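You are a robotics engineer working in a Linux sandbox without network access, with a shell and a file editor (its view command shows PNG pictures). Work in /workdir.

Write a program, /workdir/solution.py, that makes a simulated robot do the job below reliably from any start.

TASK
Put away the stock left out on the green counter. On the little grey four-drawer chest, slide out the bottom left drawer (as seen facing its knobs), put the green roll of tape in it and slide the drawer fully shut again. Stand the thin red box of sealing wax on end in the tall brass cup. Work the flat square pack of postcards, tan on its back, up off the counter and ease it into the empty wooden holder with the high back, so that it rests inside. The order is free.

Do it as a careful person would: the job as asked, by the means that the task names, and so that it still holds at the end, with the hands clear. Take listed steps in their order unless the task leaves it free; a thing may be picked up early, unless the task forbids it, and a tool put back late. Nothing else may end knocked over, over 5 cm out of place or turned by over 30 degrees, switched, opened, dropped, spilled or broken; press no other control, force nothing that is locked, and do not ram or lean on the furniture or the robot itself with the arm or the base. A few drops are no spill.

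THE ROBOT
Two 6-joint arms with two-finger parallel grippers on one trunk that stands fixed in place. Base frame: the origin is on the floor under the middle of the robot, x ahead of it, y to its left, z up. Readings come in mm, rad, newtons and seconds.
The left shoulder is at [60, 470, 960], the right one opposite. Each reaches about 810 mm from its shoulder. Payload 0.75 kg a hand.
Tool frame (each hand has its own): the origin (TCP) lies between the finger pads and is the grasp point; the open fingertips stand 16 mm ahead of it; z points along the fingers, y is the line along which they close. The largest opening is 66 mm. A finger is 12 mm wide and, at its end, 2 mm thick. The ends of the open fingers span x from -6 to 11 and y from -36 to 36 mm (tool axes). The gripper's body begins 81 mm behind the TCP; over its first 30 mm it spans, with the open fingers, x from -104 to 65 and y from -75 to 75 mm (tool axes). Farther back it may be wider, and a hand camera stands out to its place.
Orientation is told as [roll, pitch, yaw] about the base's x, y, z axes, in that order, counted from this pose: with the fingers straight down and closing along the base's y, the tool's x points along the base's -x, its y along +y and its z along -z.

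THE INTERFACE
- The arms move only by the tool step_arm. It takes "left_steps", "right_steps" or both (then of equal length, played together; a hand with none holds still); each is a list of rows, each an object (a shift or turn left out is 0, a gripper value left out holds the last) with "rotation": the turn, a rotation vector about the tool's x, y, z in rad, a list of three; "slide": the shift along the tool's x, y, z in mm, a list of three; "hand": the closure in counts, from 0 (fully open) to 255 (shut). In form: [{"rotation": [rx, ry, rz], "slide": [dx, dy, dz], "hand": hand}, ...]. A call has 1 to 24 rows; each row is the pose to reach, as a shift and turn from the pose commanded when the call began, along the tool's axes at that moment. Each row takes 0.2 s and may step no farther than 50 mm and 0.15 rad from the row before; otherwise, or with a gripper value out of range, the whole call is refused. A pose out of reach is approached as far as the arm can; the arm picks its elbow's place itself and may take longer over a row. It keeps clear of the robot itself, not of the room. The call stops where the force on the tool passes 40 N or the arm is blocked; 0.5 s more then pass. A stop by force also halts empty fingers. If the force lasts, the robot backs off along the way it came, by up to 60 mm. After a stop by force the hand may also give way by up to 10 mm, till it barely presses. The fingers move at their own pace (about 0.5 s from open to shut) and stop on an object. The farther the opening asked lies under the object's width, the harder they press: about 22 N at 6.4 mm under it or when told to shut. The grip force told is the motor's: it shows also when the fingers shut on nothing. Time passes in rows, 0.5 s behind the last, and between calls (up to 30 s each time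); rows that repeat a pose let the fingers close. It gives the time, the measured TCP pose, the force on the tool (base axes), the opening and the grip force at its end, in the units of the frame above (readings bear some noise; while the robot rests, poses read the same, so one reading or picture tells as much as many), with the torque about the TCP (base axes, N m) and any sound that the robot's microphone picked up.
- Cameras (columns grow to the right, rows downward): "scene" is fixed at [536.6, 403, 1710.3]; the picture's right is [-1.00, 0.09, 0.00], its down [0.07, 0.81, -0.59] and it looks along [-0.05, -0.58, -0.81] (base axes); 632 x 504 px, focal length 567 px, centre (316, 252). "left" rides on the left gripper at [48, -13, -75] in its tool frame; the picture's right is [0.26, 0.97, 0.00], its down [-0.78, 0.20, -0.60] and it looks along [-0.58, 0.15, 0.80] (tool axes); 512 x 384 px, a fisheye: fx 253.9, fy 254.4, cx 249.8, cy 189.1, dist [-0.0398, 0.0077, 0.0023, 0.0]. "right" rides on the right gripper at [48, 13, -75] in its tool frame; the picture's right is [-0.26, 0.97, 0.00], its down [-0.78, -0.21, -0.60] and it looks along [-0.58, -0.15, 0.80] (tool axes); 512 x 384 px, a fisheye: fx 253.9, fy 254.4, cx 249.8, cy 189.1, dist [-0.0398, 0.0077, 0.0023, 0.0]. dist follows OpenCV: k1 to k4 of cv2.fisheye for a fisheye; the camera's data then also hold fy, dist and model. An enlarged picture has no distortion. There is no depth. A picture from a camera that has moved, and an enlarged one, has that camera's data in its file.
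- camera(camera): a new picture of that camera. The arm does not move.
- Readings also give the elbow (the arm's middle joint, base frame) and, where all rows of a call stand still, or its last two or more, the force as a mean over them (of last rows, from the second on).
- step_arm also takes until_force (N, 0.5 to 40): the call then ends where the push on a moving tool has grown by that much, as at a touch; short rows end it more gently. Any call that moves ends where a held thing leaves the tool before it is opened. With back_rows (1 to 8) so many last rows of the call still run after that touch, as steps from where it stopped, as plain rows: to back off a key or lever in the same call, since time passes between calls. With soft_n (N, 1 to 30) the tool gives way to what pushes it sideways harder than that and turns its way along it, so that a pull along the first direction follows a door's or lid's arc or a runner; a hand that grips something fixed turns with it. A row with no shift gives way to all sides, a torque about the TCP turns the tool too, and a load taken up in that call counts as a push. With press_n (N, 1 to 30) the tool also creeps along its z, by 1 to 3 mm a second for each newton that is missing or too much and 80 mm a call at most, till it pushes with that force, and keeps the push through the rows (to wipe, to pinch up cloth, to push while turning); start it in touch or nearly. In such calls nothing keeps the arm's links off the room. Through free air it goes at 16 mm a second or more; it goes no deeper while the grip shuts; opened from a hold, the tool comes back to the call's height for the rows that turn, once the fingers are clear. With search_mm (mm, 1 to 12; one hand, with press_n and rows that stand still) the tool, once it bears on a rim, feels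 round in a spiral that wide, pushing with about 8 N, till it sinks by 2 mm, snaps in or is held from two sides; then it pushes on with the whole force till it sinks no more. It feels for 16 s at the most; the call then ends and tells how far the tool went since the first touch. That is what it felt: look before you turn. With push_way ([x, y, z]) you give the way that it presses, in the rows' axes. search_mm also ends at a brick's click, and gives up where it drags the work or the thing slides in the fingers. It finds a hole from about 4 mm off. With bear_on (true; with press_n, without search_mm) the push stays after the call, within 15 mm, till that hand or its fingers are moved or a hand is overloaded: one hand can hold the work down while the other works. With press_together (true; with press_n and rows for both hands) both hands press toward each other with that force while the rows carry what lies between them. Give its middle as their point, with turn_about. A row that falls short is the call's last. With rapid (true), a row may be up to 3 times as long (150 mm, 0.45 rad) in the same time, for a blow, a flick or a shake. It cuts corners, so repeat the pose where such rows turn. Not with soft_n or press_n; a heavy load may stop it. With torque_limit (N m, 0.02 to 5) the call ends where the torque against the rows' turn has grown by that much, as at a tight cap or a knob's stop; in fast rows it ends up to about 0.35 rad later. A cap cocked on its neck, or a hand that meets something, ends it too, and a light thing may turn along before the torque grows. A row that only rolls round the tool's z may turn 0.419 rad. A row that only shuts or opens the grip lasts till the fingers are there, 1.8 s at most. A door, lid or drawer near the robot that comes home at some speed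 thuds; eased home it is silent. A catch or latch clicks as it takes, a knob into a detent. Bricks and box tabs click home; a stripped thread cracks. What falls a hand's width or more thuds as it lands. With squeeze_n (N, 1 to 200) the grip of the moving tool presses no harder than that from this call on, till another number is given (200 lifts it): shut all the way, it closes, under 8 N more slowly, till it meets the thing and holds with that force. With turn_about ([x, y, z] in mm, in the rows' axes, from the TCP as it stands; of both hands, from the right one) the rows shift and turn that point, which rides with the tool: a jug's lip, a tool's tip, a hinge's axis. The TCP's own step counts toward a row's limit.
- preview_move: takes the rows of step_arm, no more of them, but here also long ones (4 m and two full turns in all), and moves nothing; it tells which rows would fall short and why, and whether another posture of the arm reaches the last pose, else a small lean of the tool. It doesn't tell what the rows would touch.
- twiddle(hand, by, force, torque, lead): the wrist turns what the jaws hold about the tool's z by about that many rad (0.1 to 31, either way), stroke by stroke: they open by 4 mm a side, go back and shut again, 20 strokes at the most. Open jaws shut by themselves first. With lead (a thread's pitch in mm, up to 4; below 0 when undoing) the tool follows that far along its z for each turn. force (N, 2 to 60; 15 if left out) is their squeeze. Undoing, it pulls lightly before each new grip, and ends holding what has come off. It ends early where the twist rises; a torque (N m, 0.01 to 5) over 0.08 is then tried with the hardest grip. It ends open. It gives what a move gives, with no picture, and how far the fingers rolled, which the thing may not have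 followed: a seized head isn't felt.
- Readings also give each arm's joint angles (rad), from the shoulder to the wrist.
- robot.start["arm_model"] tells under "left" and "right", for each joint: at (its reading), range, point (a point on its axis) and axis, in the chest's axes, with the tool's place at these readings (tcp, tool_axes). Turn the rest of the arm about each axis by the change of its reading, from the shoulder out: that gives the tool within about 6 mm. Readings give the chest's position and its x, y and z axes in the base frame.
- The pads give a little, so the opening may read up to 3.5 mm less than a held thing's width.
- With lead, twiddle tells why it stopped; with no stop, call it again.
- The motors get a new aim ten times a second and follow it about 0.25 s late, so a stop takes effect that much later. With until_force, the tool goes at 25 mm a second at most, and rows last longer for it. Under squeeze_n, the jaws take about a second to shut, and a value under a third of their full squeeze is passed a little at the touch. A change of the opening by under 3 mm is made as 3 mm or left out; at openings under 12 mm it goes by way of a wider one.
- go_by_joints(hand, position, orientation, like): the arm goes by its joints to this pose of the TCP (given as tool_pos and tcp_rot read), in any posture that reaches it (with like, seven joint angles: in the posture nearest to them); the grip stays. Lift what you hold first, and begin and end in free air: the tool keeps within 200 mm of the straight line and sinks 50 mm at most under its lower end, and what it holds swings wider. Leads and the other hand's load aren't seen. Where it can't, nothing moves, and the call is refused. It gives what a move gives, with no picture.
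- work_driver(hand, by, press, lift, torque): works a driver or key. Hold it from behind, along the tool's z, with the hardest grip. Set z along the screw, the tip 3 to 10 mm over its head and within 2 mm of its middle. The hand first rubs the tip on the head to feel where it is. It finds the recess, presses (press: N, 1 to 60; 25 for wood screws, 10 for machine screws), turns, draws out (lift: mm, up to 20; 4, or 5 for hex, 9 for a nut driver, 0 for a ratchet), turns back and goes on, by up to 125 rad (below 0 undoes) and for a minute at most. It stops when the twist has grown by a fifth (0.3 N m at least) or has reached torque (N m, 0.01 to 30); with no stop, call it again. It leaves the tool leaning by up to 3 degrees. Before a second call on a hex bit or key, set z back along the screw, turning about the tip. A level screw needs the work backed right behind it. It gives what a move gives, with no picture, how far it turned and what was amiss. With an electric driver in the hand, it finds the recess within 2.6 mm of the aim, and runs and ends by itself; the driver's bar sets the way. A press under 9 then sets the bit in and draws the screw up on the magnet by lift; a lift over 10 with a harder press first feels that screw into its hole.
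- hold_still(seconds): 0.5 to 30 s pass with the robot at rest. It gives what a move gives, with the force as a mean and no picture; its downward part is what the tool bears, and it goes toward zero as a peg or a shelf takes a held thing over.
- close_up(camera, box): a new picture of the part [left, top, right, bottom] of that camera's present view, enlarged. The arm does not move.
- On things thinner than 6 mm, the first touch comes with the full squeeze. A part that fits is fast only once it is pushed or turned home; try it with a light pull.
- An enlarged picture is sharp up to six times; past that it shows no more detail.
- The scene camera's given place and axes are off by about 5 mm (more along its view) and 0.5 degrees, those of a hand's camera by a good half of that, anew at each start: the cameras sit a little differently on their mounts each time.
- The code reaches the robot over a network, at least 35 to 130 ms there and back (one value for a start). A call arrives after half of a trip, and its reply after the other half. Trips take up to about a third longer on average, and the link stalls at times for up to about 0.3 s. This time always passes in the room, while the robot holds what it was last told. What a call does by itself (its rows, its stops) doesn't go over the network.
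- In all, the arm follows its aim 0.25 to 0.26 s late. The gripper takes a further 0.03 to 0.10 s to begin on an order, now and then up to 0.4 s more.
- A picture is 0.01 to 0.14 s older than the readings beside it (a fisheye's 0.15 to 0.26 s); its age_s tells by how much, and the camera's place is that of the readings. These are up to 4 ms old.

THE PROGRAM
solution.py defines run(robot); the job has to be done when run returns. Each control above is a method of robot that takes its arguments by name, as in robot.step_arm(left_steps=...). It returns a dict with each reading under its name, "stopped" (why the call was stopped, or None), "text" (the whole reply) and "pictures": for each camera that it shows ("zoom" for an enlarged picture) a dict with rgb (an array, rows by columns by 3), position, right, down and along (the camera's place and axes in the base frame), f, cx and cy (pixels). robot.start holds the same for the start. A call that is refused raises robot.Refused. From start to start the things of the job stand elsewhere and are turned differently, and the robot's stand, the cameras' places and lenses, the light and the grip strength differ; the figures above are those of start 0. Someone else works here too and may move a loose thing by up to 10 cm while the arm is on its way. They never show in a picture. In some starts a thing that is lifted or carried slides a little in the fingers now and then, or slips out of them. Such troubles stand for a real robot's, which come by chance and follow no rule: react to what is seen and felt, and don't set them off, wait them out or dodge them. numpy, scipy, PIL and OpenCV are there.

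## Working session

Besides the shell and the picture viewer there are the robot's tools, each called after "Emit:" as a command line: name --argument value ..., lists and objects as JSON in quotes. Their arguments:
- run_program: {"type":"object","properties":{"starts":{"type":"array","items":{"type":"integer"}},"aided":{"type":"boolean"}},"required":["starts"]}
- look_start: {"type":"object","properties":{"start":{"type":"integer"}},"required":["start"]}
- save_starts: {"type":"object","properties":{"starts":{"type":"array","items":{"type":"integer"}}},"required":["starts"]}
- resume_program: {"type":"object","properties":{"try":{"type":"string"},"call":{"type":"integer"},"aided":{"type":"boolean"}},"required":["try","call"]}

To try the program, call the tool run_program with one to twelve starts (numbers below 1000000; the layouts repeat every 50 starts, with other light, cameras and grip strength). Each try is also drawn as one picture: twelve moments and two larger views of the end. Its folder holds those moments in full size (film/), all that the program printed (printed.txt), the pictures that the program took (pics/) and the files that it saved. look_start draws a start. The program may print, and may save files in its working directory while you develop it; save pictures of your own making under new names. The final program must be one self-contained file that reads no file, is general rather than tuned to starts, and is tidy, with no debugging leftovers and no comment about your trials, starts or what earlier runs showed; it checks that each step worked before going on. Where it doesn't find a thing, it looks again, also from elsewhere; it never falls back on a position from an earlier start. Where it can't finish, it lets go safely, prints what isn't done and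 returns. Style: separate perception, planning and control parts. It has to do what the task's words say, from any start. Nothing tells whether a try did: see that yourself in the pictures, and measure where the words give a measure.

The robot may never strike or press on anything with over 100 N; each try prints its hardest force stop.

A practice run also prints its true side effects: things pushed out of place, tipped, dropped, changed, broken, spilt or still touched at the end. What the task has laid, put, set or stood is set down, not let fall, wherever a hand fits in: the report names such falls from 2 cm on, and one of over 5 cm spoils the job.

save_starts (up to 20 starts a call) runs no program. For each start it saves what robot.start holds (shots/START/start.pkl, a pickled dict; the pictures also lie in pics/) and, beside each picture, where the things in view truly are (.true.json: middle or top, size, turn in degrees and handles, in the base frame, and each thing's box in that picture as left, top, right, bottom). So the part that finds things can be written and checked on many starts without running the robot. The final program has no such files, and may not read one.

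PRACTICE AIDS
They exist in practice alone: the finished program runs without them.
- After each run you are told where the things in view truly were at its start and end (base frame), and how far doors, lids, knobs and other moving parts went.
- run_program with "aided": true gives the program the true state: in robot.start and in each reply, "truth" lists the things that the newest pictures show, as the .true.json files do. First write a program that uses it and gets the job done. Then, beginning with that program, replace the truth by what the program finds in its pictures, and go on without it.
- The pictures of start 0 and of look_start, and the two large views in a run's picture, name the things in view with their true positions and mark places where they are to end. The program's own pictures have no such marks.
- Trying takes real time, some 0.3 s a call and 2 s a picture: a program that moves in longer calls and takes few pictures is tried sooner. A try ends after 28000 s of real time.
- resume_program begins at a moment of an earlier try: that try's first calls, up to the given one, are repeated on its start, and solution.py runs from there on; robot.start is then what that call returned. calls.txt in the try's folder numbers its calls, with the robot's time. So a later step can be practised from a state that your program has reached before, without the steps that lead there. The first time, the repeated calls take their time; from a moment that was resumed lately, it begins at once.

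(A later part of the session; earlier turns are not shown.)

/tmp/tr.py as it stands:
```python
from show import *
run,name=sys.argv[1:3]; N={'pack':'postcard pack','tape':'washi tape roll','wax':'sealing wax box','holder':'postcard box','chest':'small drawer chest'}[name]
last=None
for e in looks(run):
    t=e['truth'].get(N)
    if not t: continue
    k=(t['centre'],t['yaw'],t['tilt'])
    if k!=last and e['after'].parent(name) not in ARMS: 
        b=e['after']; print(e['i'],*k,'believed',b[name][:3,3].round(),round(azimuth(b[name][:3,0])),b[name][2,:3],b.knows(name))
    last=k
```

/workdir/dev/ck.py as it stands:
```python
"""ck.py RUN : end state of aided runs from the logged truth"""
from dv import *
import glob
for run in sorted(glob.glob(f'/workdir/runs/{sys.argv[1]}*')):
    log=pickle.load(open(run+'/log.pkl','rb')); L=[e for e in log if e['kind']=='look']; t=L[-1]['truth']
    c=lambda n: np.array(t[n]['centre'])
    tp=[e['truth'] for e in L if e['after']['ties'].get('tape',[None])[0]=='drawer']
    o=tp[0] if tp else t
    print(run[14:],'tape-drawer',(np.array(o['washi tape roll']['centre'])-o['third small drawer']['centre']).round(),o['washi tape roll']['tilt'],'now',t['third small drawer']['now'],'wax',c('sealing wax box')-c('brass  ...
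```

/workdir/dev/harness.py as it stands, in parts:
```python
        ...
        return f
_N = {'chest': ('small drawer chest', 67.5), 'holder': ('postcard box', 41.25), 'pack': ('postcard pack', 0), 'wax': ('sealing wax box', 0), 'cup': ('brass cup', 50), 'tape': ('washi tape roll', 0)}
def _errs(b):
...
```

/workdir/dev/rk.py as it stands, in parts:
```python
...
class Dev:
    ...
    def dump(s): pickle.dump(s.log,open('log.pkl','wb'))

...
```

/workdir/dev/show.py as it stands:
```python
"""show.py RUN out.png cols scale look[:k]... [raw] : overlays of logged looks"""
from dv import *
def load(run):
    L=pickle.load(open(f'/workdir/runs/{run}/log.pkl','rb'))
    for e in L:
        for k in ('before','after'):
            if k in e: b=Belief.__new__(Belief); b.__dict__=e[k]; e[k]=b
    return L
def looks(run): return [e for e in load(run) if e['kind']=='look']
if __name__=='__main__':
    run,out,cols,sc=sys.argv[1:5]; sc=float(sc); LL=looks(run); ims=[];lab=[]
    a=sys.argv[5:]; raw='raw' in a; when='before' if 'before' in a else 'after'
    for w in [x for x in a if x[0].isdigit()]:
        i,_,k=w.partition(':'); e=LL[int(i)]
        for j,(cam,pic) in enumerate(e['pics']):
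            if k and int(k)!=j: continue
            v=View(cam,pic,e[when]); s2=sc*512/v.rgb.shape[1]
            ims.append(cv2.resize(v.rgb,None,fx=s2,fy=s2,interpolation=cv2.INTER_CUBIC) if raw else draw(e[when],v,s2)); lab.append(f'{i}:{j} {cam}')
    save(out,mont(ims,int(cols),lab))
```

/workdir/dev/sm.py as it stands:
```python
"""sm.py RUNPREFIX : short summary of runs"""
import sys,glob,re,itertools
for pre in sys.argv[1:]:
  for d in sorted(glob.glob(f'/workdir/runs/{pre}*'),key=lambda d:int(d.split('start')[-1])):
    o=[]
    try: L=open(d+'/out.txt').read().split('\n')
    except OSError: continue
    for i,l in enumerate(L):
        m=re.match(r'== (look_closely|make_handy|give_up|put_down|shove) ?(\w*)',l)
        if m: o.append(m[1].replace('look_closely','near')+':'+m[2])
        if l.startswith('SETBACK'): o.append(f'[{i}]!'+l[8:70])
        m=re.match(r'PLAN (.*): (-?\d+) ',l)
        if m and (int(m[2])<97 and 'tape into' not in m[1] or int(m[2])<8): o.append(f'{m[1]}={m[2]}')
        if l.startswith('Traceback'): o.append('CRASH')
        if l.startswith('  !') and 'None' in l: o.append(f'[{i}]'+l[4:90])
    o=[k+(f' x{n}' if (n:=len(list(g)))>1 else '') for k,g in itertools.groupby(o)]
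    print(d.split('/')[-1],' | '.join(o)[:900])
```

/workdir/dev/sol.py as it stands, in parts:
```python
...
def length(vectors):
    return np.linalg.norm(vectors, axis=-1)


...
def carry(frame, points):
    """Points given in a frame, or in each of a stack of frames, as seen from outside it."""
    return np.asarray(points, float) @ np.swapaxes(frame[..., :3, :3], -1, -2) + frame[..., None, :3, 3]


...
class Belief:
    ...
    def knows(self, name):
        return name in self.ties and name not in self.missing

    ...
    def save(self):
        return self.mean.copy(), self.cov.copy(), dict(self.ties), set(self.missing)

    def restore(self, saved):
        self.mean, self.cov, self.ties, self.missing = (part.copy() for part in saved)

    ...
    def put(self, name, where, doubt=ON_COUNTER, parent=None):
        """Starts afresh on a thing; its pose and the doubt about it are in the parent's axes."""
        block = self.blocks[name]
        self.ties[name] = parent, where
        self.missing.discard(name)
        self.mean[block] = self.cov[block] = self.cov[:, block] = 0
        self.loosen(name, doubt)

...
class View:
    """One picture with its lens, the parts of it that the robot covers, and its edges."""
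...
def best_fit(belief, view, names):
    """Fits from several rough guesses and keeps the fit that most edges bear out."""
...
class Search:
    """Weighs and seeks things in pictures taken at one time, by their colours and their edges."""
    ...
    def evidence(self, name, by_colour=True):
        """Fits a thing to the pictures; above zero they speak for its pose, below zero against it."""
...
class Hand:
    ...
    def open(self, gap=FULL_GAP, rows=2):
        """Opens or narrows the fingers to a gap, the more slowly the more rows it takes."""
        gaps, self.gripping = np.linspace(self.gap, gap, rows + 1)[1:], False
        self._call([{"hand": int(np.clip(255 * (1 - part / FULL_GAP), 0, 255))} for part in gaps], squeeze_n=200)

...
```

```bash
cd /workdir/dev; python3 sm.py 026 | cut -c1-700; ./py ck.py 026; awk '/DROPPED pack/{f=1} f' ../runs/026_start309/out.txt | grep -v "rest the" | sed 's/ ch\[[^ ]* / /; s/ wa\[.*//' | cut -c1-150 | head -64
```

```text
026_start302 [36]!test drop | give_up:wax | [125]!the tape has moved | [177]!test drop | give_up:tape | near:tape | near:holder | [308]!test drop | give_up:pack | near:holder | [327]!there is no room to take the pack | make_handy:pack | shove:pack | take the pack=80
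026_start309 [37]!test drop | give_up:wax | [50]!there is no room to stand the wax in the cup | make_handy:wax | put_down:left | put the wax down=96 | [165]!test drop | give_up:tape | [184]!the tape has moved | near:holder | [308]!test drop | give_up:pack | near:pack | give_up:pack | near:pack x2 | near:holder | [366]!the holder has moved | put_down:right | put the pack down=76 | [386]!there is no room to take the pack | make_handy:pack | shove:pack
026_start314 near:cup | [45]!test drop | give_up:wax | near:cup | [178]!test drop | give_up:tape | [242]!test drop | give_up:pack | [255]!there is no room to take the pack | make_handy:pack | shove:pack
026_start318 [16]!there is no room to stand the wax in the cup | make_handy:wax | put_down:left | put the wax down=90 | [63]!test drop | stand the wax in the cup=96 | [138]!test drop | give_up:tape | [155]!the tape has moved | near:tape | [229]!the tape is not in the drawer | near:tape | [245]!there is no room to take the tape | make_handy:tape | [247]!there is no room to take the tape | [248]!the tape does not lie flat | [249]!there is no room to take the tape | near:holder | [310]!test drop | give_up:pack | near:pack | near:holder | near:tape | give_up:tape | near:tape | give_up:tape | near:tape | give_up:tape | near:tape | give_up:tape | near:tape | give_up:tape | near:tape | give_up:tape
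026_start323 [37]!test drop | give_up:wax | near:tape | [148]!test drop | give_up:tape | [249]!the pack has moved | [260]!there is no room to take the pack | make_handy:pack | shove:pack | [299]!test drop | give_up:pack | [312]!there is no room to take the pack | make_handy:pack | shove:pack
026_start331 [36]!test drop | give_up:wax | [147]!test drop | give_up:tape | [270]!test drop | give_up:pack | near:pack | give_up:pack | near:pack | give_up:pack | near:pack | give_up:pack | near:pack x2 | give_up:pack | near:pack | give_up:pack | near:pack | give_up:pack | near:pack | give_up:pack | near:pack | give_up:pack | near:pack | give_up:pack | near:pack | give_up:pack | [340]!the pack is not to be seen | near:pack | CRASH
026_start338 [38]!test drop | give_up:wax | near:wax | give_up:wax | near:wax | give_up:wax | near:wax | give_up:wax | near:wax | give_up:wax | near:wax | give_up:wax | near:wax | give_up:wax | near:wax | give_up:wax | near:wax | give_up:wax | near:wax | give_up:wax | near:wax | give_up:wax | [106]!the wax is not to be seen | [181]!test drop | give_up:tape | [299]!test drop | give_up:pack
026_start344 near:cup | [46]!test drop | give_up:wax | near:wax | near:cup | near:tape | [202]!test drop | give_up:tape | near:tape | [271]!test drop | give_up:pack | near:holder
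026_start302 tape-drawer [13.  1.  2.] 90 now -0.0 wax [2. 1. 8.] 90 pack 34.0 916.0 19
026_start309 tape-drawer [ -2. -10.   2.] 90 now 0.0 wax [0. 0. 8.] 90 pack 35.0 916.0 19
026_start314 tape-drawer [ -2.  -9. -12.] 0 now -0.0 wax [-1. -1.  8.] 90 pack 32.0 913.0 90
026_start318 tape-drawer [13.  4.  4.] 61 now 0.0 wax [-3.  6.  8.] 90 pack 32.0 915.0 157
026_start323 tape-drawer [ 5. -9.  2.] 90 now -0.0 wax [-1.  1.  8.] 90 pack 35.0 914.0 90
026_start331 tape-drawer [-2. -8.  2.] 90 now -0.0 wax [-2. -1.  8.] 90 pack 244.0 853.0 100
026_start338 tape-drawer [ 6. -8.  2.] 90 now -0.0 wax [28.  8. 57.] 90 pack 35.0 916.0 19
026_start344 tape-drawer [  8.  -4. -12.] 0 now -0.0 wax [0. 3. 8.] 90 pack 33.0 913.0 90
DROPPED pack at [ 307.9 -296.   970.6]
SETBACK test drop
  r 276 rows 22 to [ 394.  -320.9 1065.2] err [-105.    41.9  -51.6] F [ 1.  2. -1.] gap 0.0 
== recover (call 276)
== give_up pack (call 276)
  r 278 rows 9 to [ 288.9 -279.2 1063.6] err [-0.8 -1.8  1.1] F [ 2.  1. -7.] gap 14.1 touch
== stow_pack (call 278)
== find pack (call 278)
  r 279 rows 6 to [ 260.1 -290.  1100. ] err [-1.1 -0.9  0.2] F [4. 9. 7.] gap 14.1 
look 83 call 284 take_in ['scene', 'scene', 'left', 'right'] 43.6s {'holder': 0.1, 'pack': -0.74} {'pack'} ho[3,-2,0]
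== look_closely pack  (call 284)
PLAN look closely: 138 ['right', 0, 62, 230] 0.3s
  r 285 rows 7 to [ 282.  -329.5 1007.4] err [-1.3 -0.6 -1.8] F [-1.  1.  6.] gap 66.0 
look 84 call 287 take_in ['right', 'scene'] 9.3s {'pack': -0.59} {'pack'} ho[3,-2,0]
== give_up pack (call 287)
== look_closely pack  (call 287)
PLAN look closely: 137 ['right', 0, 62, 230] 0.8s
  r 288 rows 6 to [ 378.5 -363.4 1034.8] err [-1.7 -0.3 -2.9] F [-11.  -1.  -6.] gap 66.0 
look 85 call 290 take_in ['right', 'scene'] 15.2s {'pack': 0.24}  ho[3,-2,0] pa[3,0,0]
== look_closely pack  (call 290)
PLAN look closely: 138 ['right', 0, 62, 230] 0.3s
  r 291 rows 4 to [ 315.8 -345.6 1049.4] err [-0.3 -2.3  0.7] F [11.  4.  3.] gap 66.0 
look 86 call 293 take_in ['right', 'scene'] 19.6s {'pack': 0.42}  ho[3,-2,0] pa[3,0,1]
== find holder (call 293)
  r 294 rows 7 to [ 258.8 -287.6 1100.8] err [ 0.  -3.1  0.9] F [ 4.  1. -7.] gap 66.0 
look 87 call 299 take_in ['scene', 'scene', 'left', 'right'] 6.6s {'holder': 0.53}  ho[3,-2,0] pa[3,0,1]
== look_closely holder  (call 299)
PLAN look closely: 137 ['right', 0, 62, 230] 0.7s
  r 300 rows 10 to [ 378.8 -361.6 1036.9] err [-0.5 -0.2 -0.9] F [-7. -2. -1.] gap 66.0 
look 88 call 302 take_in ['right', 'scene'] 7.2s {'holder': 0.45, 'pack': 0.31}  ho[3,-2,0] pa[3,0,1]
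== with_room pack  (call 302)
  r 303 rows 10 to [ 258.9 -289.5 1100.6] err [ 0.4 -2.7 -0.2] F [8. 6. 4.] gap 66.0 
PLAN take the pack: 108 [-90, -90, 0, 0, 26, 11, 8] 8.1s
== peel_pack right   (call 304)
== reach pack right  (call 304)
  r 307 rows 13 to [ 365.9 -335.5  981.5] err [-0.5 -0.3 -1.1] F [-12.  -3.  -2.] gap 34.1 
look 89 call 309 take_in ['right', 'scene'] 0.8s {}  ho[2,-2,0] pa[3,0,1]
  r 310 rows 4 to [ 359.9 -332.4  960.5] err [-0.3 -1.4 -1.2] F [ 1. -1.  5.] gap 34.1 
look 90 call 311 take_in ['right'] 0.2s {}  ho[2,-2,0] pa[3,0,1]
  r 312 rows 4 to [ 358.2 -330.4  947.3] err [-0.4 -0.5 -0.7] F [ 2. -0.  7.] gap 34.1 
look 91 call 313 take_in ['right'] 0.2s {}  ho[2,-2,0] pa[3,1,1]
  r 314 rows 1 to [ 358.1 -330.2  947.6] err [-0.5 -0.3  1.5] F [ 8.  4. -5.] gap 34.1 
  r 315 rows 1 to [ 358.1 -330.2  947.6] err [-0.5 -0.3 -0.4] F [-4. -2.  4.] gap 34.1 
== shut 6 (call 315)
   gap 20.7
  r 317 rows 10 to [ 328.2 -313.9  963.1] err [-0.3 -1.8 -0.4] F [13.  6. -3.] gap 11.9 touch
== shut (call 317)
   gap 11.0
  r 319 rows 5 to [ 328.4 -314.   988.1] err [-1.7  0.3 -1.9] F [  2.   1. -11.] gap 10.8 touch
look 92 call 321 take_in ['right', 'scene'] 5.5s {'holder': -0.34} {'holder'} pa[5,0,1]
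look 93 call 321 locate ['right', 'scene'] 2.5s ('pack', 10, 0.34, '[ 4.  -1.2 45.9  1. ]') {'holder'} pa[5,0,1]
== set_in right  (call 321)
PLAN stand the pack in the holder: 115 [90, 12, 9] 1.7s
  r 322 rows 7 to [ 390.3 -330.1 1058.8] err [-2.1 -0.3 -3.1] F [-11.  -5.  -7.] gap 10.8 
look 94 call 324 take_in ['right', 'scene'] 5.2s {'holder': -0.35} {'holder'} pa[1,2,2]
look 95 call 324 locate ['right', 'scene'] 1.8s ('pack', 10, 0.29, '[ 4.  -1.8 46.5  1. ]') {'holder'} pa[0,3,2]
SETBACK the holder has moved
== recover (call 324)
  r 325 rows 9 to [ 388.1 -330.4 1105.6] err [-0.2 -1.3 -4.3] F [-12.  -7. -13.] gap 10.8 touch
== put_down right (call 325)
PLAN put the pack down: 76 [100, -226, -31, 20] 4.1s
  r 328 rows 24 to [ 294.3 -208.1  940.3] err [-0.4 -0.7 -2.5] F [2. 2. 2.] gap 10.8 
look 96 call 330 take_in ['right', 'scene'] 0.9s {'holder': -0.42} {'holder'} pa[4,-1,4]
look 97 call 330 locate ['right', 'scene'] 1.4s ('pack', 10, 0.09, '[ 3.1 -1.5 47.5  1. ]') {'holder'} pa[3,0,6]
```

```bash
cd /workdir/dev; ./py show.py 026_start309 /tmp/a.png 3 0.9 86:0 90 91 92 ; ./py show.py 026_start338 /tmp/b.png 3 0.9 12:1 13; ./py /tmp/tr.py 026_start309 holder 2>&1 | tail -8
```

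```text
0 [421.0, -341.0, 901.0] 60.0 0 believed [ 416. -334.  860.] 61 [ 0. -0.  1.] True
92 [374.0, -315.0, 923.0] 60.0 11 believed [ 424. -342.  859.] 60 [0.01 0.   1.  ] False
94 [453.0, -344.0, 1009.0] 59.0 9 believed [ 424. -342.  859.] 60 [0.01 0.   1.  ] False
96 [364.0, -227.0, 962.0] 57.0 64 believed [ 424. -342.  859.] 60 [0.01 0.   1.  ] False
98 [446.0, -276.0, 901.0] 58.0 0 believed [ 449. -277.  860.] 58 [0. 0. 1.] True
```

View /tmp/a.png

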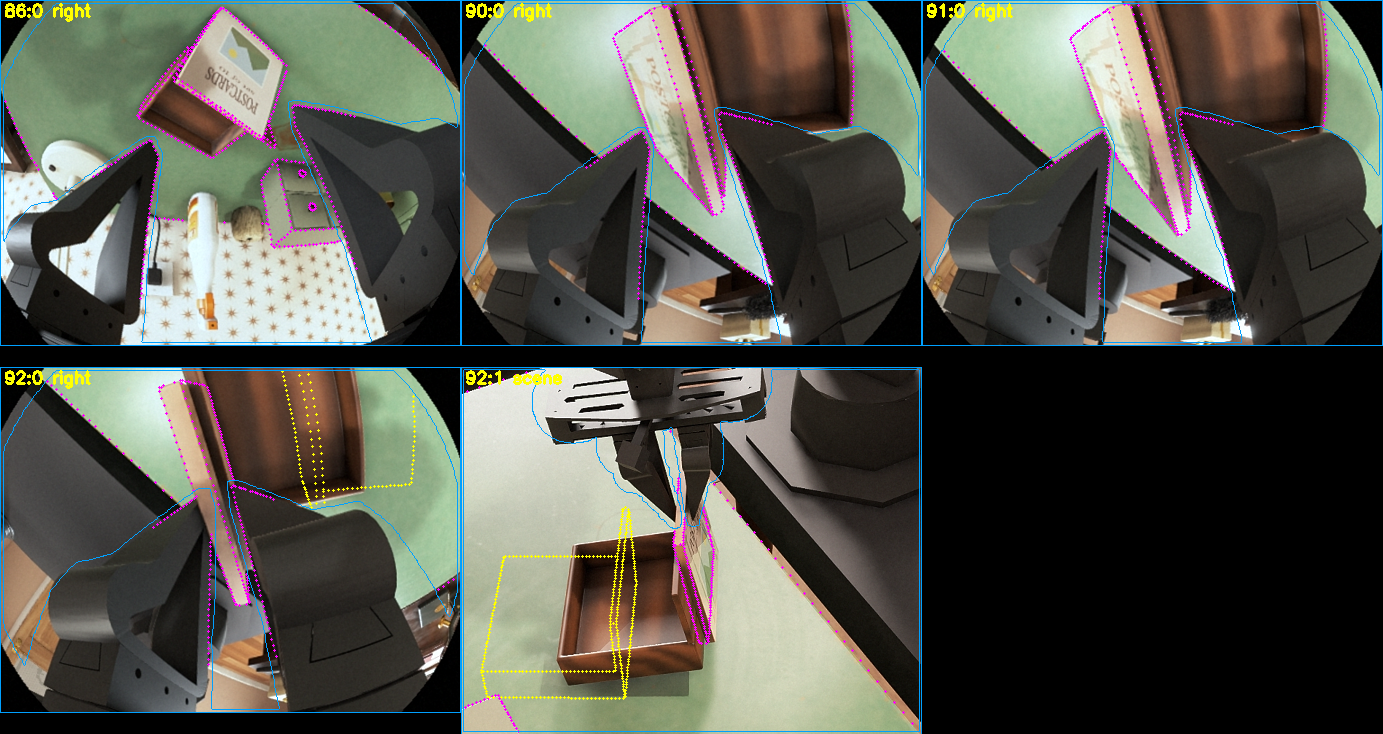

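View /tmp/b.png

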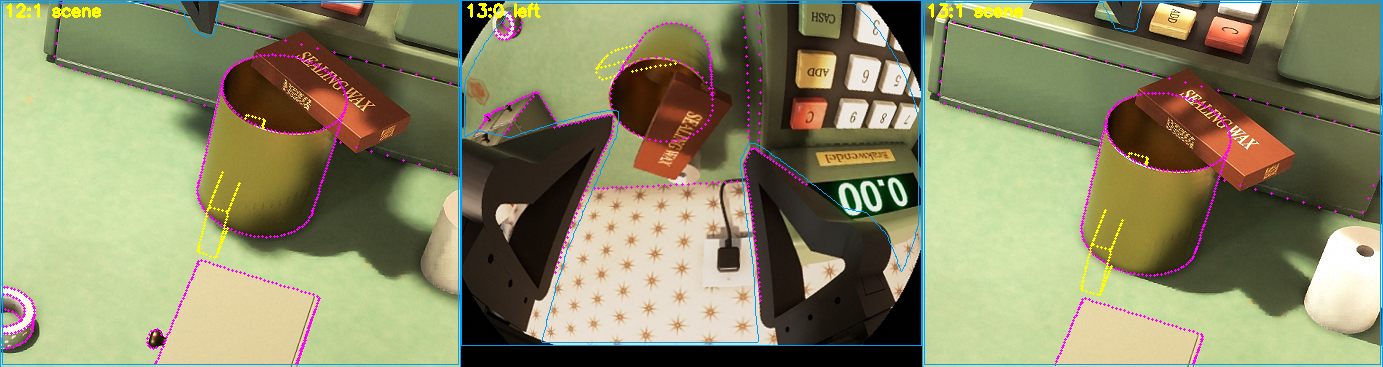

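```bash
cd /workdir/dev; grep "^look" ../runs/026_start338/out.txt | sed 's/ ch\[.* wa\[/ wa[/; s/ cu\[.*//; s/ ch\[.*//' | awk 'NR>11 && NR<17 || /wax/ && NR>25' | cut -c1-150 | tail -12;  awk '/DROPPED tape/{f=1} /stow_pack/{f=0} f' ../runs/026_start318/out.txt | grep -v "rest the\|^  [lr] " | sed 's/ ch\[.* ta\[/ ta[/; s/ ch\[.*//' | cut -c1-150 | head -90
```

```text
look 41 call 158 take_in ['scene', 'scene', 'left', 'right'] 16.4s {'wax': -0.34, 'tape': 0.8} {'wax'}
look 42 call 162 take_in ['left', 'scene'] 1.6s {'wax': -0.26} {'wax'}
look 43 call 164 take_in ['left'] 1.0s {'wax': -0.1} {'wax'}
look 44 call 167 take_in ['left'] 0.7s {'wax': -0.01} {'wax'}
look 45 call 172 take_in ['left', 'scene'] 2.6s {'wax': -0.17} {'wax'}
look 46 call 172 locate ['left', 'scene'] 0.2s ('tape', 10, 0.44, '[ 3.4 -0.2 12.2  1. ]') {'wax'}
look 47 call 175 take_in ['left', 'scene'] 0.9s {'wax': -0.03} {'wax'}
look 48 call 175 locate ['left', 'scene'] 0.1s ('tape', 10, 0.39, '[ 3.3 -0.3 12.8  1. ]') {'wax'}
look 49 call 179 take_in ['right', 'scene'] 3.2s {'wax': -0.02} {'wax'}
look 50 call 181 take_in ['right'] 0.6s {'wax': 0.0} {'wax'}
look 51 call 184 take_in ['right'] 0.6s {'wax': 0.0} {'wax'}
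look 52 call 192 take_in ['right', 'scene'] 3.9s {'wax': 0.28}  wa[-16,-37,-48]
DROPPED tape at [395.   92.8 886.8]
SETBACK test drop
== recover (call 129)
== give_up tape (call 129)
== stow_tape (call 131)
== find tape (call 131)
look 39 call 137 take_in ['scene', 'scene', 'left', 'right'] 5.0s {'tape': 1.28}  ta[-1,-4,1]
== slide_drawer 50.0 (call 137)
== with_room tape  (call 137)
PLAN take the tape: 111 ['left', 0, 55] 0.5s
== pick tape left (call 137)
== reach tape left (call 137)
look 40 call 141 take_in ['left', 'scene'] 2.8s {'tape': -0.31} {'tape'}
SETBACK the tape has moved
== recover (call 141)
== stow_tape (call 142)
== find tape (call 142)
look 41 call 148 take_in ['scene', 'scene', 'left', 'right'] 5.1s {'tape': 1.31}  ta[-2,-5,1]
== slide_drawer 50.0 (call 148)
== with_room tape  (call 148)
PLAN take the tape: 111 ['left', 0, 55] 0.5s
== pick tape left (call 148)
== reach tape left (call 148)
look 42 call 152 take_in ['left', 'scene'] 1.4s {}  ta[-3,-5,1]
look 43 call 154 take_in ['left'] 0.6s {}  ta[-3,-5,1]
look 44 call 156 take_in ['left'] 1.1s {}  ta[-3,-5,1]
== shut 200 (call 157)
   gap 42.1
look 45 call 161 take_in ['left', 'scene'] 1.6s {}  ta[-3,-6,-1]
look 46 call 161 locate ['left', 'scene'] 0.2s ('tape', 10, 0.4, '[ 4.1  0.2 13.8  1. ]')  ta[-3,-6,-1]
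== hand_over left (call 161)
PLAN hand the tape over: 127 [90, 0, 134, -20, 66, 32, 19, 55] 4.1s
look 47 call 164 take_in ['left', 'scene'] 1.3s {}  ta[-3,-4,1]
look 48 call 164 locate ['left', 'scene'] 0.2s ('tape', 10, 0.43, '[ 4.   0.2 14.3  1. ]')  ta[-2,-4,1]
== reach tape right (call 164)
look 49 call 168 take_in ['right', 'scene'] 0.8s {}  ta[-2,-5,0]
look 50 call 172 take_in ['right'] 0.8s {}  ta[-2,-6,1]
look 51 call 174 take_in ['right'] 0.3s {}  ta[-2,-5,0]
== shut 200 (call 176)
   gap 14.3
look 52 call 183 take_in ['right', 'scene'] 1.4s {}  ta[-1,-4,2]
look 53 call 183 locate ['right', 'scene'] 2.0s ('tape', 10, 0.23, '[ 0.1 -0.2 25.6  1. ]')  ta[0,-3,4]
== set_in right  (call 183)
PLAN put the tape into the drawer: 13 [-45, 25, -5, 38, 58, -5, -7, 50] 23.6s
look 54 call 186 take_in ['right', 'scene'] 1.2s {}  ta[-7,1,-1]
look 55 call 186 locate ['right', 'scene'] 2.2s ('tape', 10, 0.21, '[ 6.8  0.1 21.7  1. ]')  ta[-9,-5,2]
PLAN put the tape into the drawer: 8 [-45, 29, -7, 50, 52, -10, 3, 73] 17.5s
look 56 call 189 take_in ['right', 'scene'] 1.9s {}  ta[-9,-6,5]
look 57 call 189 locate ['right', 'scene'] 2.1s ('tape', 10, 0.3, '[ 7.1  0.2 20.8  1. ]')  ta[-9,-6,5]
look 58 call 193 take_in ['right', 'scene'] 0.8s {'cup': 0.45}  ta[-10,-8,3]
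look 59 call 193 locate ['right', 'scene'] 2.0s ('tape', 10, 0.28, '[ 7.5  0.3 20.3  1. ]')  ta[-10,-8,3]
== let_go right 20.3 (call 194)
== confirm right tape (call 195)
look 60 call 198 take_in ['right', 'scene'] 10.7s {'chest': -0.06, 'cup': 0.26, 'tape': -0.17} {'tape'}
== find tape (call 198)
look 61 call 204 take_in ['scene', 'scene', 'left', 'right'] 23.3s {'chest': 0.05, 'tape': 0.13}  ta[83,9,-10]
== look_closely tape  (call 204)
PLAN look closely: 112 ['right', 0, 38, 304] 0.2s
look 62 call 207 take_in ['right', 'scene'] 6.2s {'chest': 0.06, 'tape': 0.17}  ta[83,9,-10]
SETBACK the tape is not in the drawer
== recover (call 207)
== stow_tape (call 208)
== find tape (call 208)
look 63 call 214 take_in ['scene', 'scene', 'left', 'right'] 41.3s {'chest': 0.08, 'tape': 0.44}  ta[82,8,-10]
== look_closely tape  (call 214)
PLAN look closely: 112 ['right', 0, 38, 303] 0.5s
look 64 call 217 take_in ['right', 'scene'] 20.5s {'chest': 0.02, 'tape': 0.16}  ta[82,8,-10]
== slide_drawer 50.0 (call 217)
== with_room tape  (call 217)
SETBACK there is no room to take the tape
== make_handy tape (call 219)
SETBACK there is no room to take the tape
SETBACK the tape does not lie flat
SETBACK there is no room to take the tape
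== recover (call 219)
== shut_drawer (call 219)
== slide_drawer 0 (call 219)
== with_room cup  (call 219)
PLAN take the knob: 109 ['right', 4, 33, 38] 1.8s
== reach drawer right (call 219)
look 65 call 223 take_in ['right', 'scene'] 1.8s {'chest': 0.03}  ta[83,9,-10]
look 66 call 225 take_in ['right'] 0.4s {}  ta[83,9,-10]
look 67 call 227 take_in ['right'] 0.3s {}  ta[77,9,-10]
== shut 10 (call 229)
   gap 10.5
== leave_knob right right (call 231)
look 68 call 235 take_in ['right', 'scene'] 3.0s {'chest': 0.01, 'tape': -0.14} {'tape'}
look 69 call 235 locate ['right', 'scene'] 0.6s ('drawer', 8, 0.27, '[-35.9  38.    0.    1. ]') {'tape'}
```

```bash
cd /workdir/dev; ./py show.py 026_start318 /tmp/a.png 3 0.95 53:0 55:0 57:0 59 60:0 60:1 61:1 62:0;  ./py /tmp/tr.py 026_start318 chest 2>&1 | tail -8; grep -n "" ../runs/026_start318/out.txt | sed -n 200,222p | cut -c1-140
```

```text
0 [650.0, -70.0, 927.0] -90.0 0 believed [653. -65. 860.] 0 [ 0. -0.  1.] True
33 [653.0, -70.0, 927.0] -92.0 0 believed [649. -75. 860.] 0 [ 0. -0.  1.] True
34 [651.0, -71.0, 927.0] -90.0 0 believed [651. -77. 860.] 0 [ 0. -0.  1.] True
60 [658.0, -69.0, 927.0] -92.0 0 believed [650. -77. 860.] 0 [-0. -0.  1.] True
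68 [663.0, -66.0, 927.0] -94.0 0 believed [653. -75. 860.] -3 [-0. -0.  1.] True
200:PLAN rest the arm: 160 [260, 290, 1100] 0.1s
201:  l 180 rows 18 to [ 259.6  290.2 1101.5] err [ 2.4 -1.7  1.2] F [  8. -10.   5.] gap 65.9 
202:look 52 call 183 take_in ['right', 'scene'] 1.4s {}  ch[-1,-6,1] ho[-3,-7,0] pa[-3,-5,1] wa[-2,-6,-1] cu[-2,-5,0] ta[-1,-4,2]
203:look 53 call 183 locate ['right', 'scene'] 2.0s ('tape', 10, 0.23, '[ 0.1 -0.2 25.6  1. ]')  ch[-1,-6,1] ho[-3,-7,0] pa[-3,-5,1] wa[-2,-
204:== set_in right  (call 183)
205:PLAN put the tape into the drawer: 13 [-45, 25, -5, 38, 58, -5, -7, 50] 23.6s
206:  r 184 rows 14 to [555.  -50.2 973.7] err [ 0.3 -0.7  1. ] F [-13. -12.  -1.] gap 14.3 
207:look 54 call 186 take_in ['right', 'scene'] 1.2s {}  ch[-2,-7,1] ho[-3,-7,0] pa[-3,-5,1] wa[-3,-6,-1] cu[-2,-5,0] ta[-7,1,-1]
208:look 55 call 186 locate ['right', 'scene'] 2.2s ('tape', 10, 0.21, '[ 6.8  0.1 21.7  1. ]')  ch[-2,-6,1] ho[-3,-7,0] pa[-3,-5,1] wa[-3,-
209:PLAN put the tape into the drawer: 8 [-45, 29, -7, 50, 52, -10, 3, 73] 17.5s
210:  r 187 rows 4 to [574.7 -53.3 977.6] err [-1.8  0.  -2.9] F [3. 2. 6.] gap 14.3 
211:look 56 call 189 take_in ['right', 'scene'] 1.9s {}  ch[-2,-6,1] ho[-3,-7,0] pa[-3,-5,1] wa[-3,-5,-1] cu[-2,-5,0] ta[-9,-6,5]
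212:look 57 call 189 locate ['right', 'scene'] 2.1s ('tape', 10, 0.3, '[ 7.1  0.2 20.8  1. ]')  ch[-2,-6,1] ho[-3,-7,0] pa[-3,-5,1] wa[-3,-5
213:  r 190 rows 4 to [577.6 -53.2 963.6] err [-1.9 -1.  -1.3] F [-3. -2.  4.] gap 14.3 
214:  r 191 rows 1 to [577.4 -53.2 963.8] err [-0.4 -0.2  0.1] F [ 5.  3. -0.] gap 14.3 
215:look 58 call 193 take_in ['right', 'scene'] 0.8s {'cup': 0.45}  ch[-2,-6,1] ho[-3,-7,0] pa[-3,-5,1] wa[-3,-5,-1] cu[-2,-5,0] ta[-10,-8,3
216:look 59 call 193 locate ['right', 'scene'] 2.0s ('tape', 10, 0.28, '[ 7.5  0.3 20.3  1. ]')  ch[-1,-6,1] ho[-3,-7,0] pa[-3,-5,1] wa[-3,-
217:  r 194 rows 8 to [586.7 -52.  933.8] err [-1.   1.5  1.6] F [-17. -10.   0.] gap 14.3 touch
218:== let_go right 20.3 (call 194)
219:== confirm right tape (call 195)
220:  r 196 rows 9 to [556.  -67.1 969.4] err [-0.5  1.8  2.7] F [22. 14.  1.] gap 20.0 touch
221:look 60 call 198 take_in ['right', 'scene'] 10.7s {'chest': -0.06, 'cup': 0.26, 'tape': -0.17} {'tape'} ch[-8,-8,1] ho[-3,-6,0] pa[-3,-5
222:== find tape (call 198)
```

View /tmp/a.png

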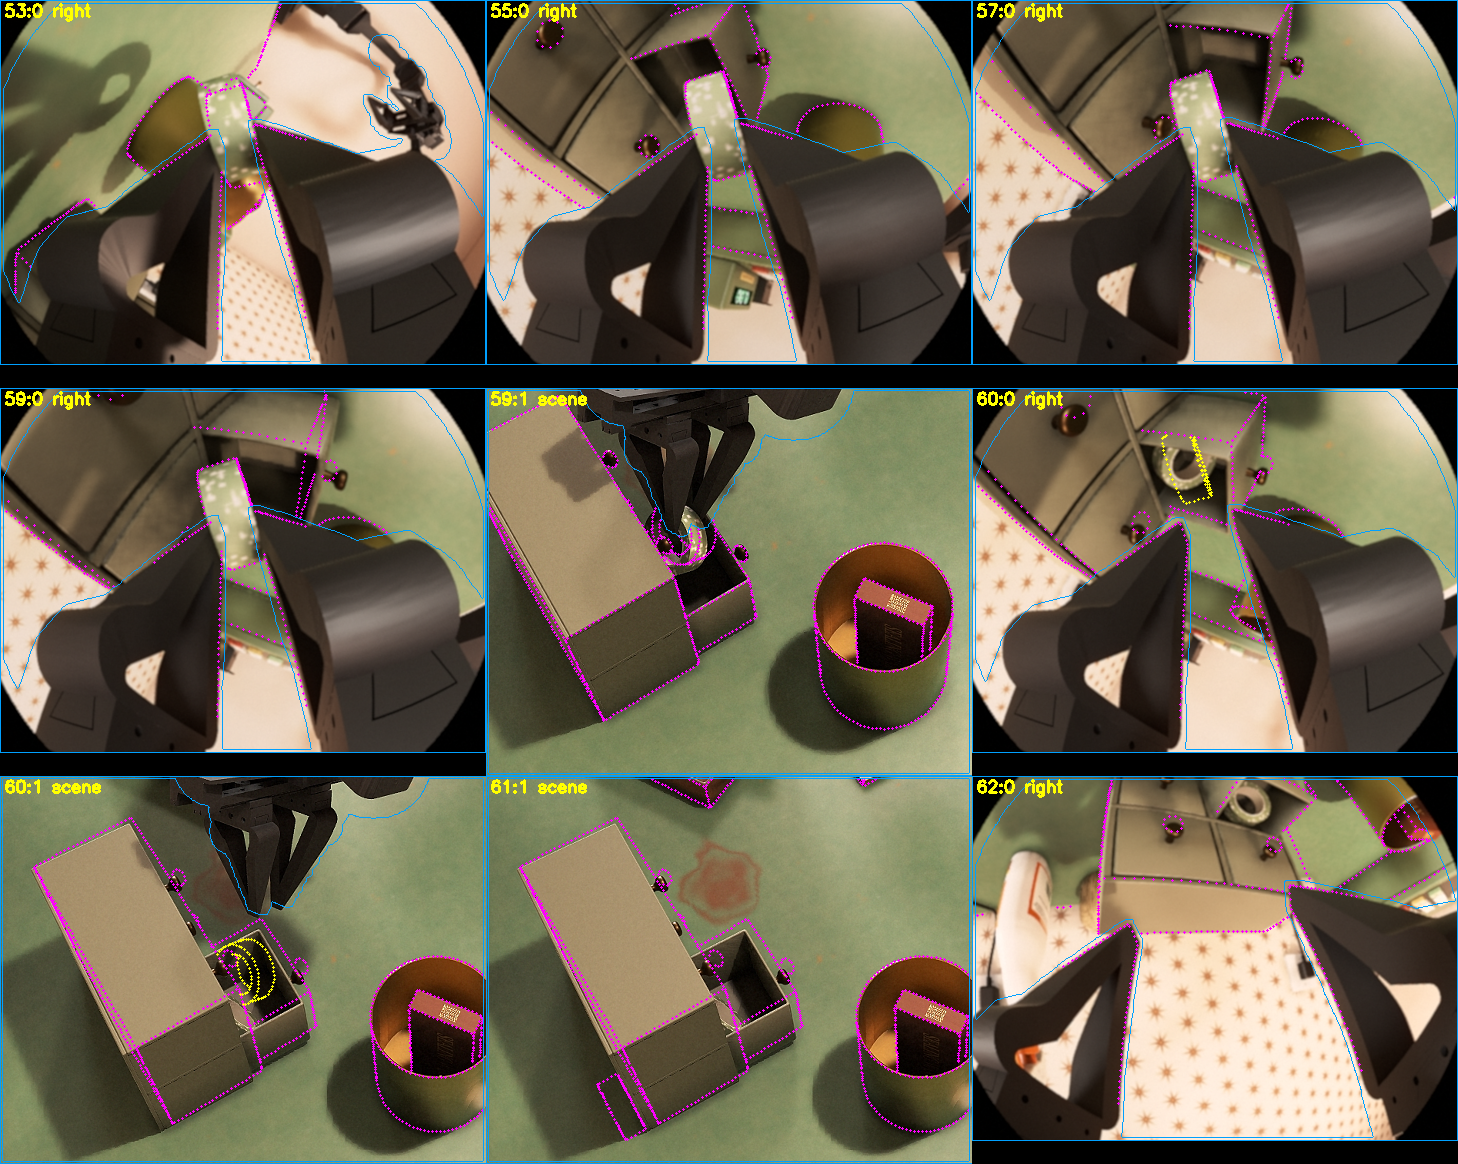

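```bash
cd /workdir/dev; cat > /tmp/h.py <<'E'
import sys,glob; sys.path.insert(0,'/workdir/dev')
from show import *
import sol
N={'chest': ('small drawer chest', 67.5), 'holder': ('postcard box', 41.25), 'pack': ('postcard pack', 0), 'wax': ('sealing wax box', 0), 'cup': ('brass cup', 50), 'tape': ('washi tape roll', 0)}
def err(b,t,k): n,z=N[k]; return carry(b[k],[[0,0,z]])[0]-t[n]['centre']
out=[]
for d in sorted(glob.glob('/workdir/runs/02[2356]*'))[int(sys.argv[1])::2]:
    run=d.split('/')[-1]
    for e in looks(run):
        if e['fn']!='locate' or e['args'][0][0]=='drawer': continue
        name,places=e['args'][0]; b=e['before']; t=e['truth']
        views=[View(c,p,b) for c,p in e['pics']]; s=Search(b,views); sv=b.save(); res=[]
        off=np.median([err(b,t,k) for k in ('cup','holder','chest') if N[k][0] in t and b.knows(k)],0)
        e0=length(err(b,t,name)-off)
        for pl in places:
            b.restore(sv); b.put(name,*pl)
            for v in views: best_fit(b,v,[name])
            ev=s.evidence(name,by_colour=False); res.append((ev,length(err(b,t,name)-off)))
            if res[0][0]>0.35: break
        out.append((run,e['i'],name,e0,res))
pickle.dump(out,open(f'/tmp/h{sys.argv[1]}.pkl','wb'))
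E
(./py /tmp/h.py 0 & ./py /tmp/h.py 1; wait) 2>&1 | tail -3; cat > /tmp/t.py <<'E'
import pickle,numpy as np
O=pickle.load(open('/tmp/h0.pkl','rb'))+pickle.load(open('/tmp/h1.pkl','rb'))
for nm in ('wax','tape','pack'):
    o=[x for x in O if x[2]==nm]; print(nm,len(o),'alt tried',sum(len(x[4])>1 for x in o),'err before',np.percentile([x[3] for x in o],[50,90,99]).round(1),'err first',np.percentile([x[4][0][1] for x in o],[50,90,99]).round(1))
    for run,i,_,e0,r in sorted(o):
        if len(r)>1:
            b=max(r[1:])
            if b[0]-r[0][0]>0.05: print('  ',run,i,f'before {e0:.1f} first {r[0][0]:.2f}/{r[0][1]:.1f} alt {b[0]:.2f}/{b[1]:.1f}')
E
./py /tmp/t.py
```

```text
wax 225 alt tried 69 err before [ 2.1  4.7 21.3] err first [ 2.   4.5 20.2]
   022_start133 13 before 6.8 first 0.18/3.5 alt 0.26/4.7
   022_start140 10 before 5.1 first 0.23/6.8 alt 0.33/1.8
   022_start149 18 before 4.8 first 0.16/4.7 alt 0.23/10.7
   023_start304 21 before 4.5 first 0.34/4.2 alt 0.42/3.7
   023_start320 12 before 6.8 first 0.31/2.8 alt 0.40/1.9
   023_start335 28 before 3.0 first 0.16/3.8 alt 0.30/3.2
   025_start320 12 before 29.4 first 0.11/30.4 alt 0.22/3.6
   026_start318 19 before 25.0 first 0.13/24.2 alt 0.64/2.4
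tape 225 alt tried 131 err before [ 2.5  5.9 10.9] err first [ 2.3  5.8 10.3]
   022_start124 43 before 5.9 first 0.20/5.6 alt 0.25/6.1
   022_start124 45 before 5.4 first 0.32/3.4 alt 0.42/2.4
   022_start124 47 before 2.9 first 0.29/3.7 alt 0.37/2.1
   022_start131 44 before 2.9 first 0.28/3.6 alt 0.34/4.0
   022_start132 42 before 4.0 first 0.21/3.3 alt 0.34/1.1
   022_start132 46 before 3.7 first 0.16/3.5 alt 0.22/26.3
   022_start132 48 before 24.7 first 0.06/22.1 alt 0.30/6.7
   022_start132 50 before 4.8 first 0.25/4.2 alt 0.33/1.5
   022_start138 42 before 3.7 first 0.17/3.7 alt 0.25/1.2
   022_start149 44 before 7.7 first 0.23/7.6 alt 0.30/7.0
   023_start308 57 before 6.2 first 0.16/6.1 alt 0.31/1.8
   023_start308 61 before 3.3 first 0.18/2.4 alt 0.24/4.0
   023_start326 59 before 2.8 first 0.16/3.4 alt 0.30/3.3
   023_start341 63 before 4.9 first 0.19/5.2 alt 0.24/3.8
   025_start329 48 before 2.2 first 0.15/2.2 alt 0.20/2.8
   025_start329 63 before 8.9 first 0.14/9.3 alt 0.20/9.2
   025_start329 65 before 5.2 first 0.27/3.1 alt 0.41/2.8
   026_start309 68 before 2.5 first 0.27/2.4 alt 0.41/2.0
   026_start323 60 before 9.2 first 0.12/8.4 alt 0.18/7.6
   026_start331 53 before 1.4 first 0.20/1.3 alt 0.30/0.9
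   026_start338 59 before 2.9 first 0.35/2.9 alt 0.45/0.8
   026_start344 45 before 4.6 first 0.05/4.8 alt 0.19/4.3
   026_start344 56 before 3.6 first 0.30/4.0 alt 0.38/3.2
pack 148 alt tried 31 err before [2.6 5.  9.9] err first [2.6 4.7 9.4]
   022_start137 65 before 10.5 first -0.03/7.7 alt 0.55/4.7
   022_start138 62 before 4.6 first 0.23/4.0 alt 0.37/5.7
   022_start138 66 before 4.7 first 0.27/6.2 alt 0.35/4.8
   025_start317 91 before 5.3 first 0.33/4.7 alt 0.41/5.9
   026_start318 88 before 21.4 first -0.02/26.2 alt 0.58/2.5
   026_start344 80 before 3.5 first 0.23/3.5 alt 0.37/2.4
```

```bash
cd /workdir; ls dev dev/parts; wc -l dev/parts/*
```

```text
dev:
__pycache__
build.py
cache
cam.py
ck.py
common.py
drop.py
dv.py
ed.py
exp1.py
exp2.py
exp3.py
fl.py
good_011.py
harness.py
main.py
mf.py
mont.py
parts
parts_022
parts_026
pl.py
py
rk.py
show.py
sm.py
sol.py
st.py
tl.py
trk.py

dev/parts:
p1_geometry.py
p2_models.py
p3_perception.py
p4_search.py
p5_planning.py
p6_plans.py
p7_control.py
p8_job.py
   115 dev/parts/p1_geometry.py
   321 dev/parts/p2_models.py
   382 dev/parts/p3_perception.py
   315 dev/parts/p4_search.py
   160 dev/parts/p5_planning.py
   422 dev/parts/p6_plans.py
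   139 dev/parts/p7_control.py
   356 dev/parts/p8_job.py
  2210 total
```

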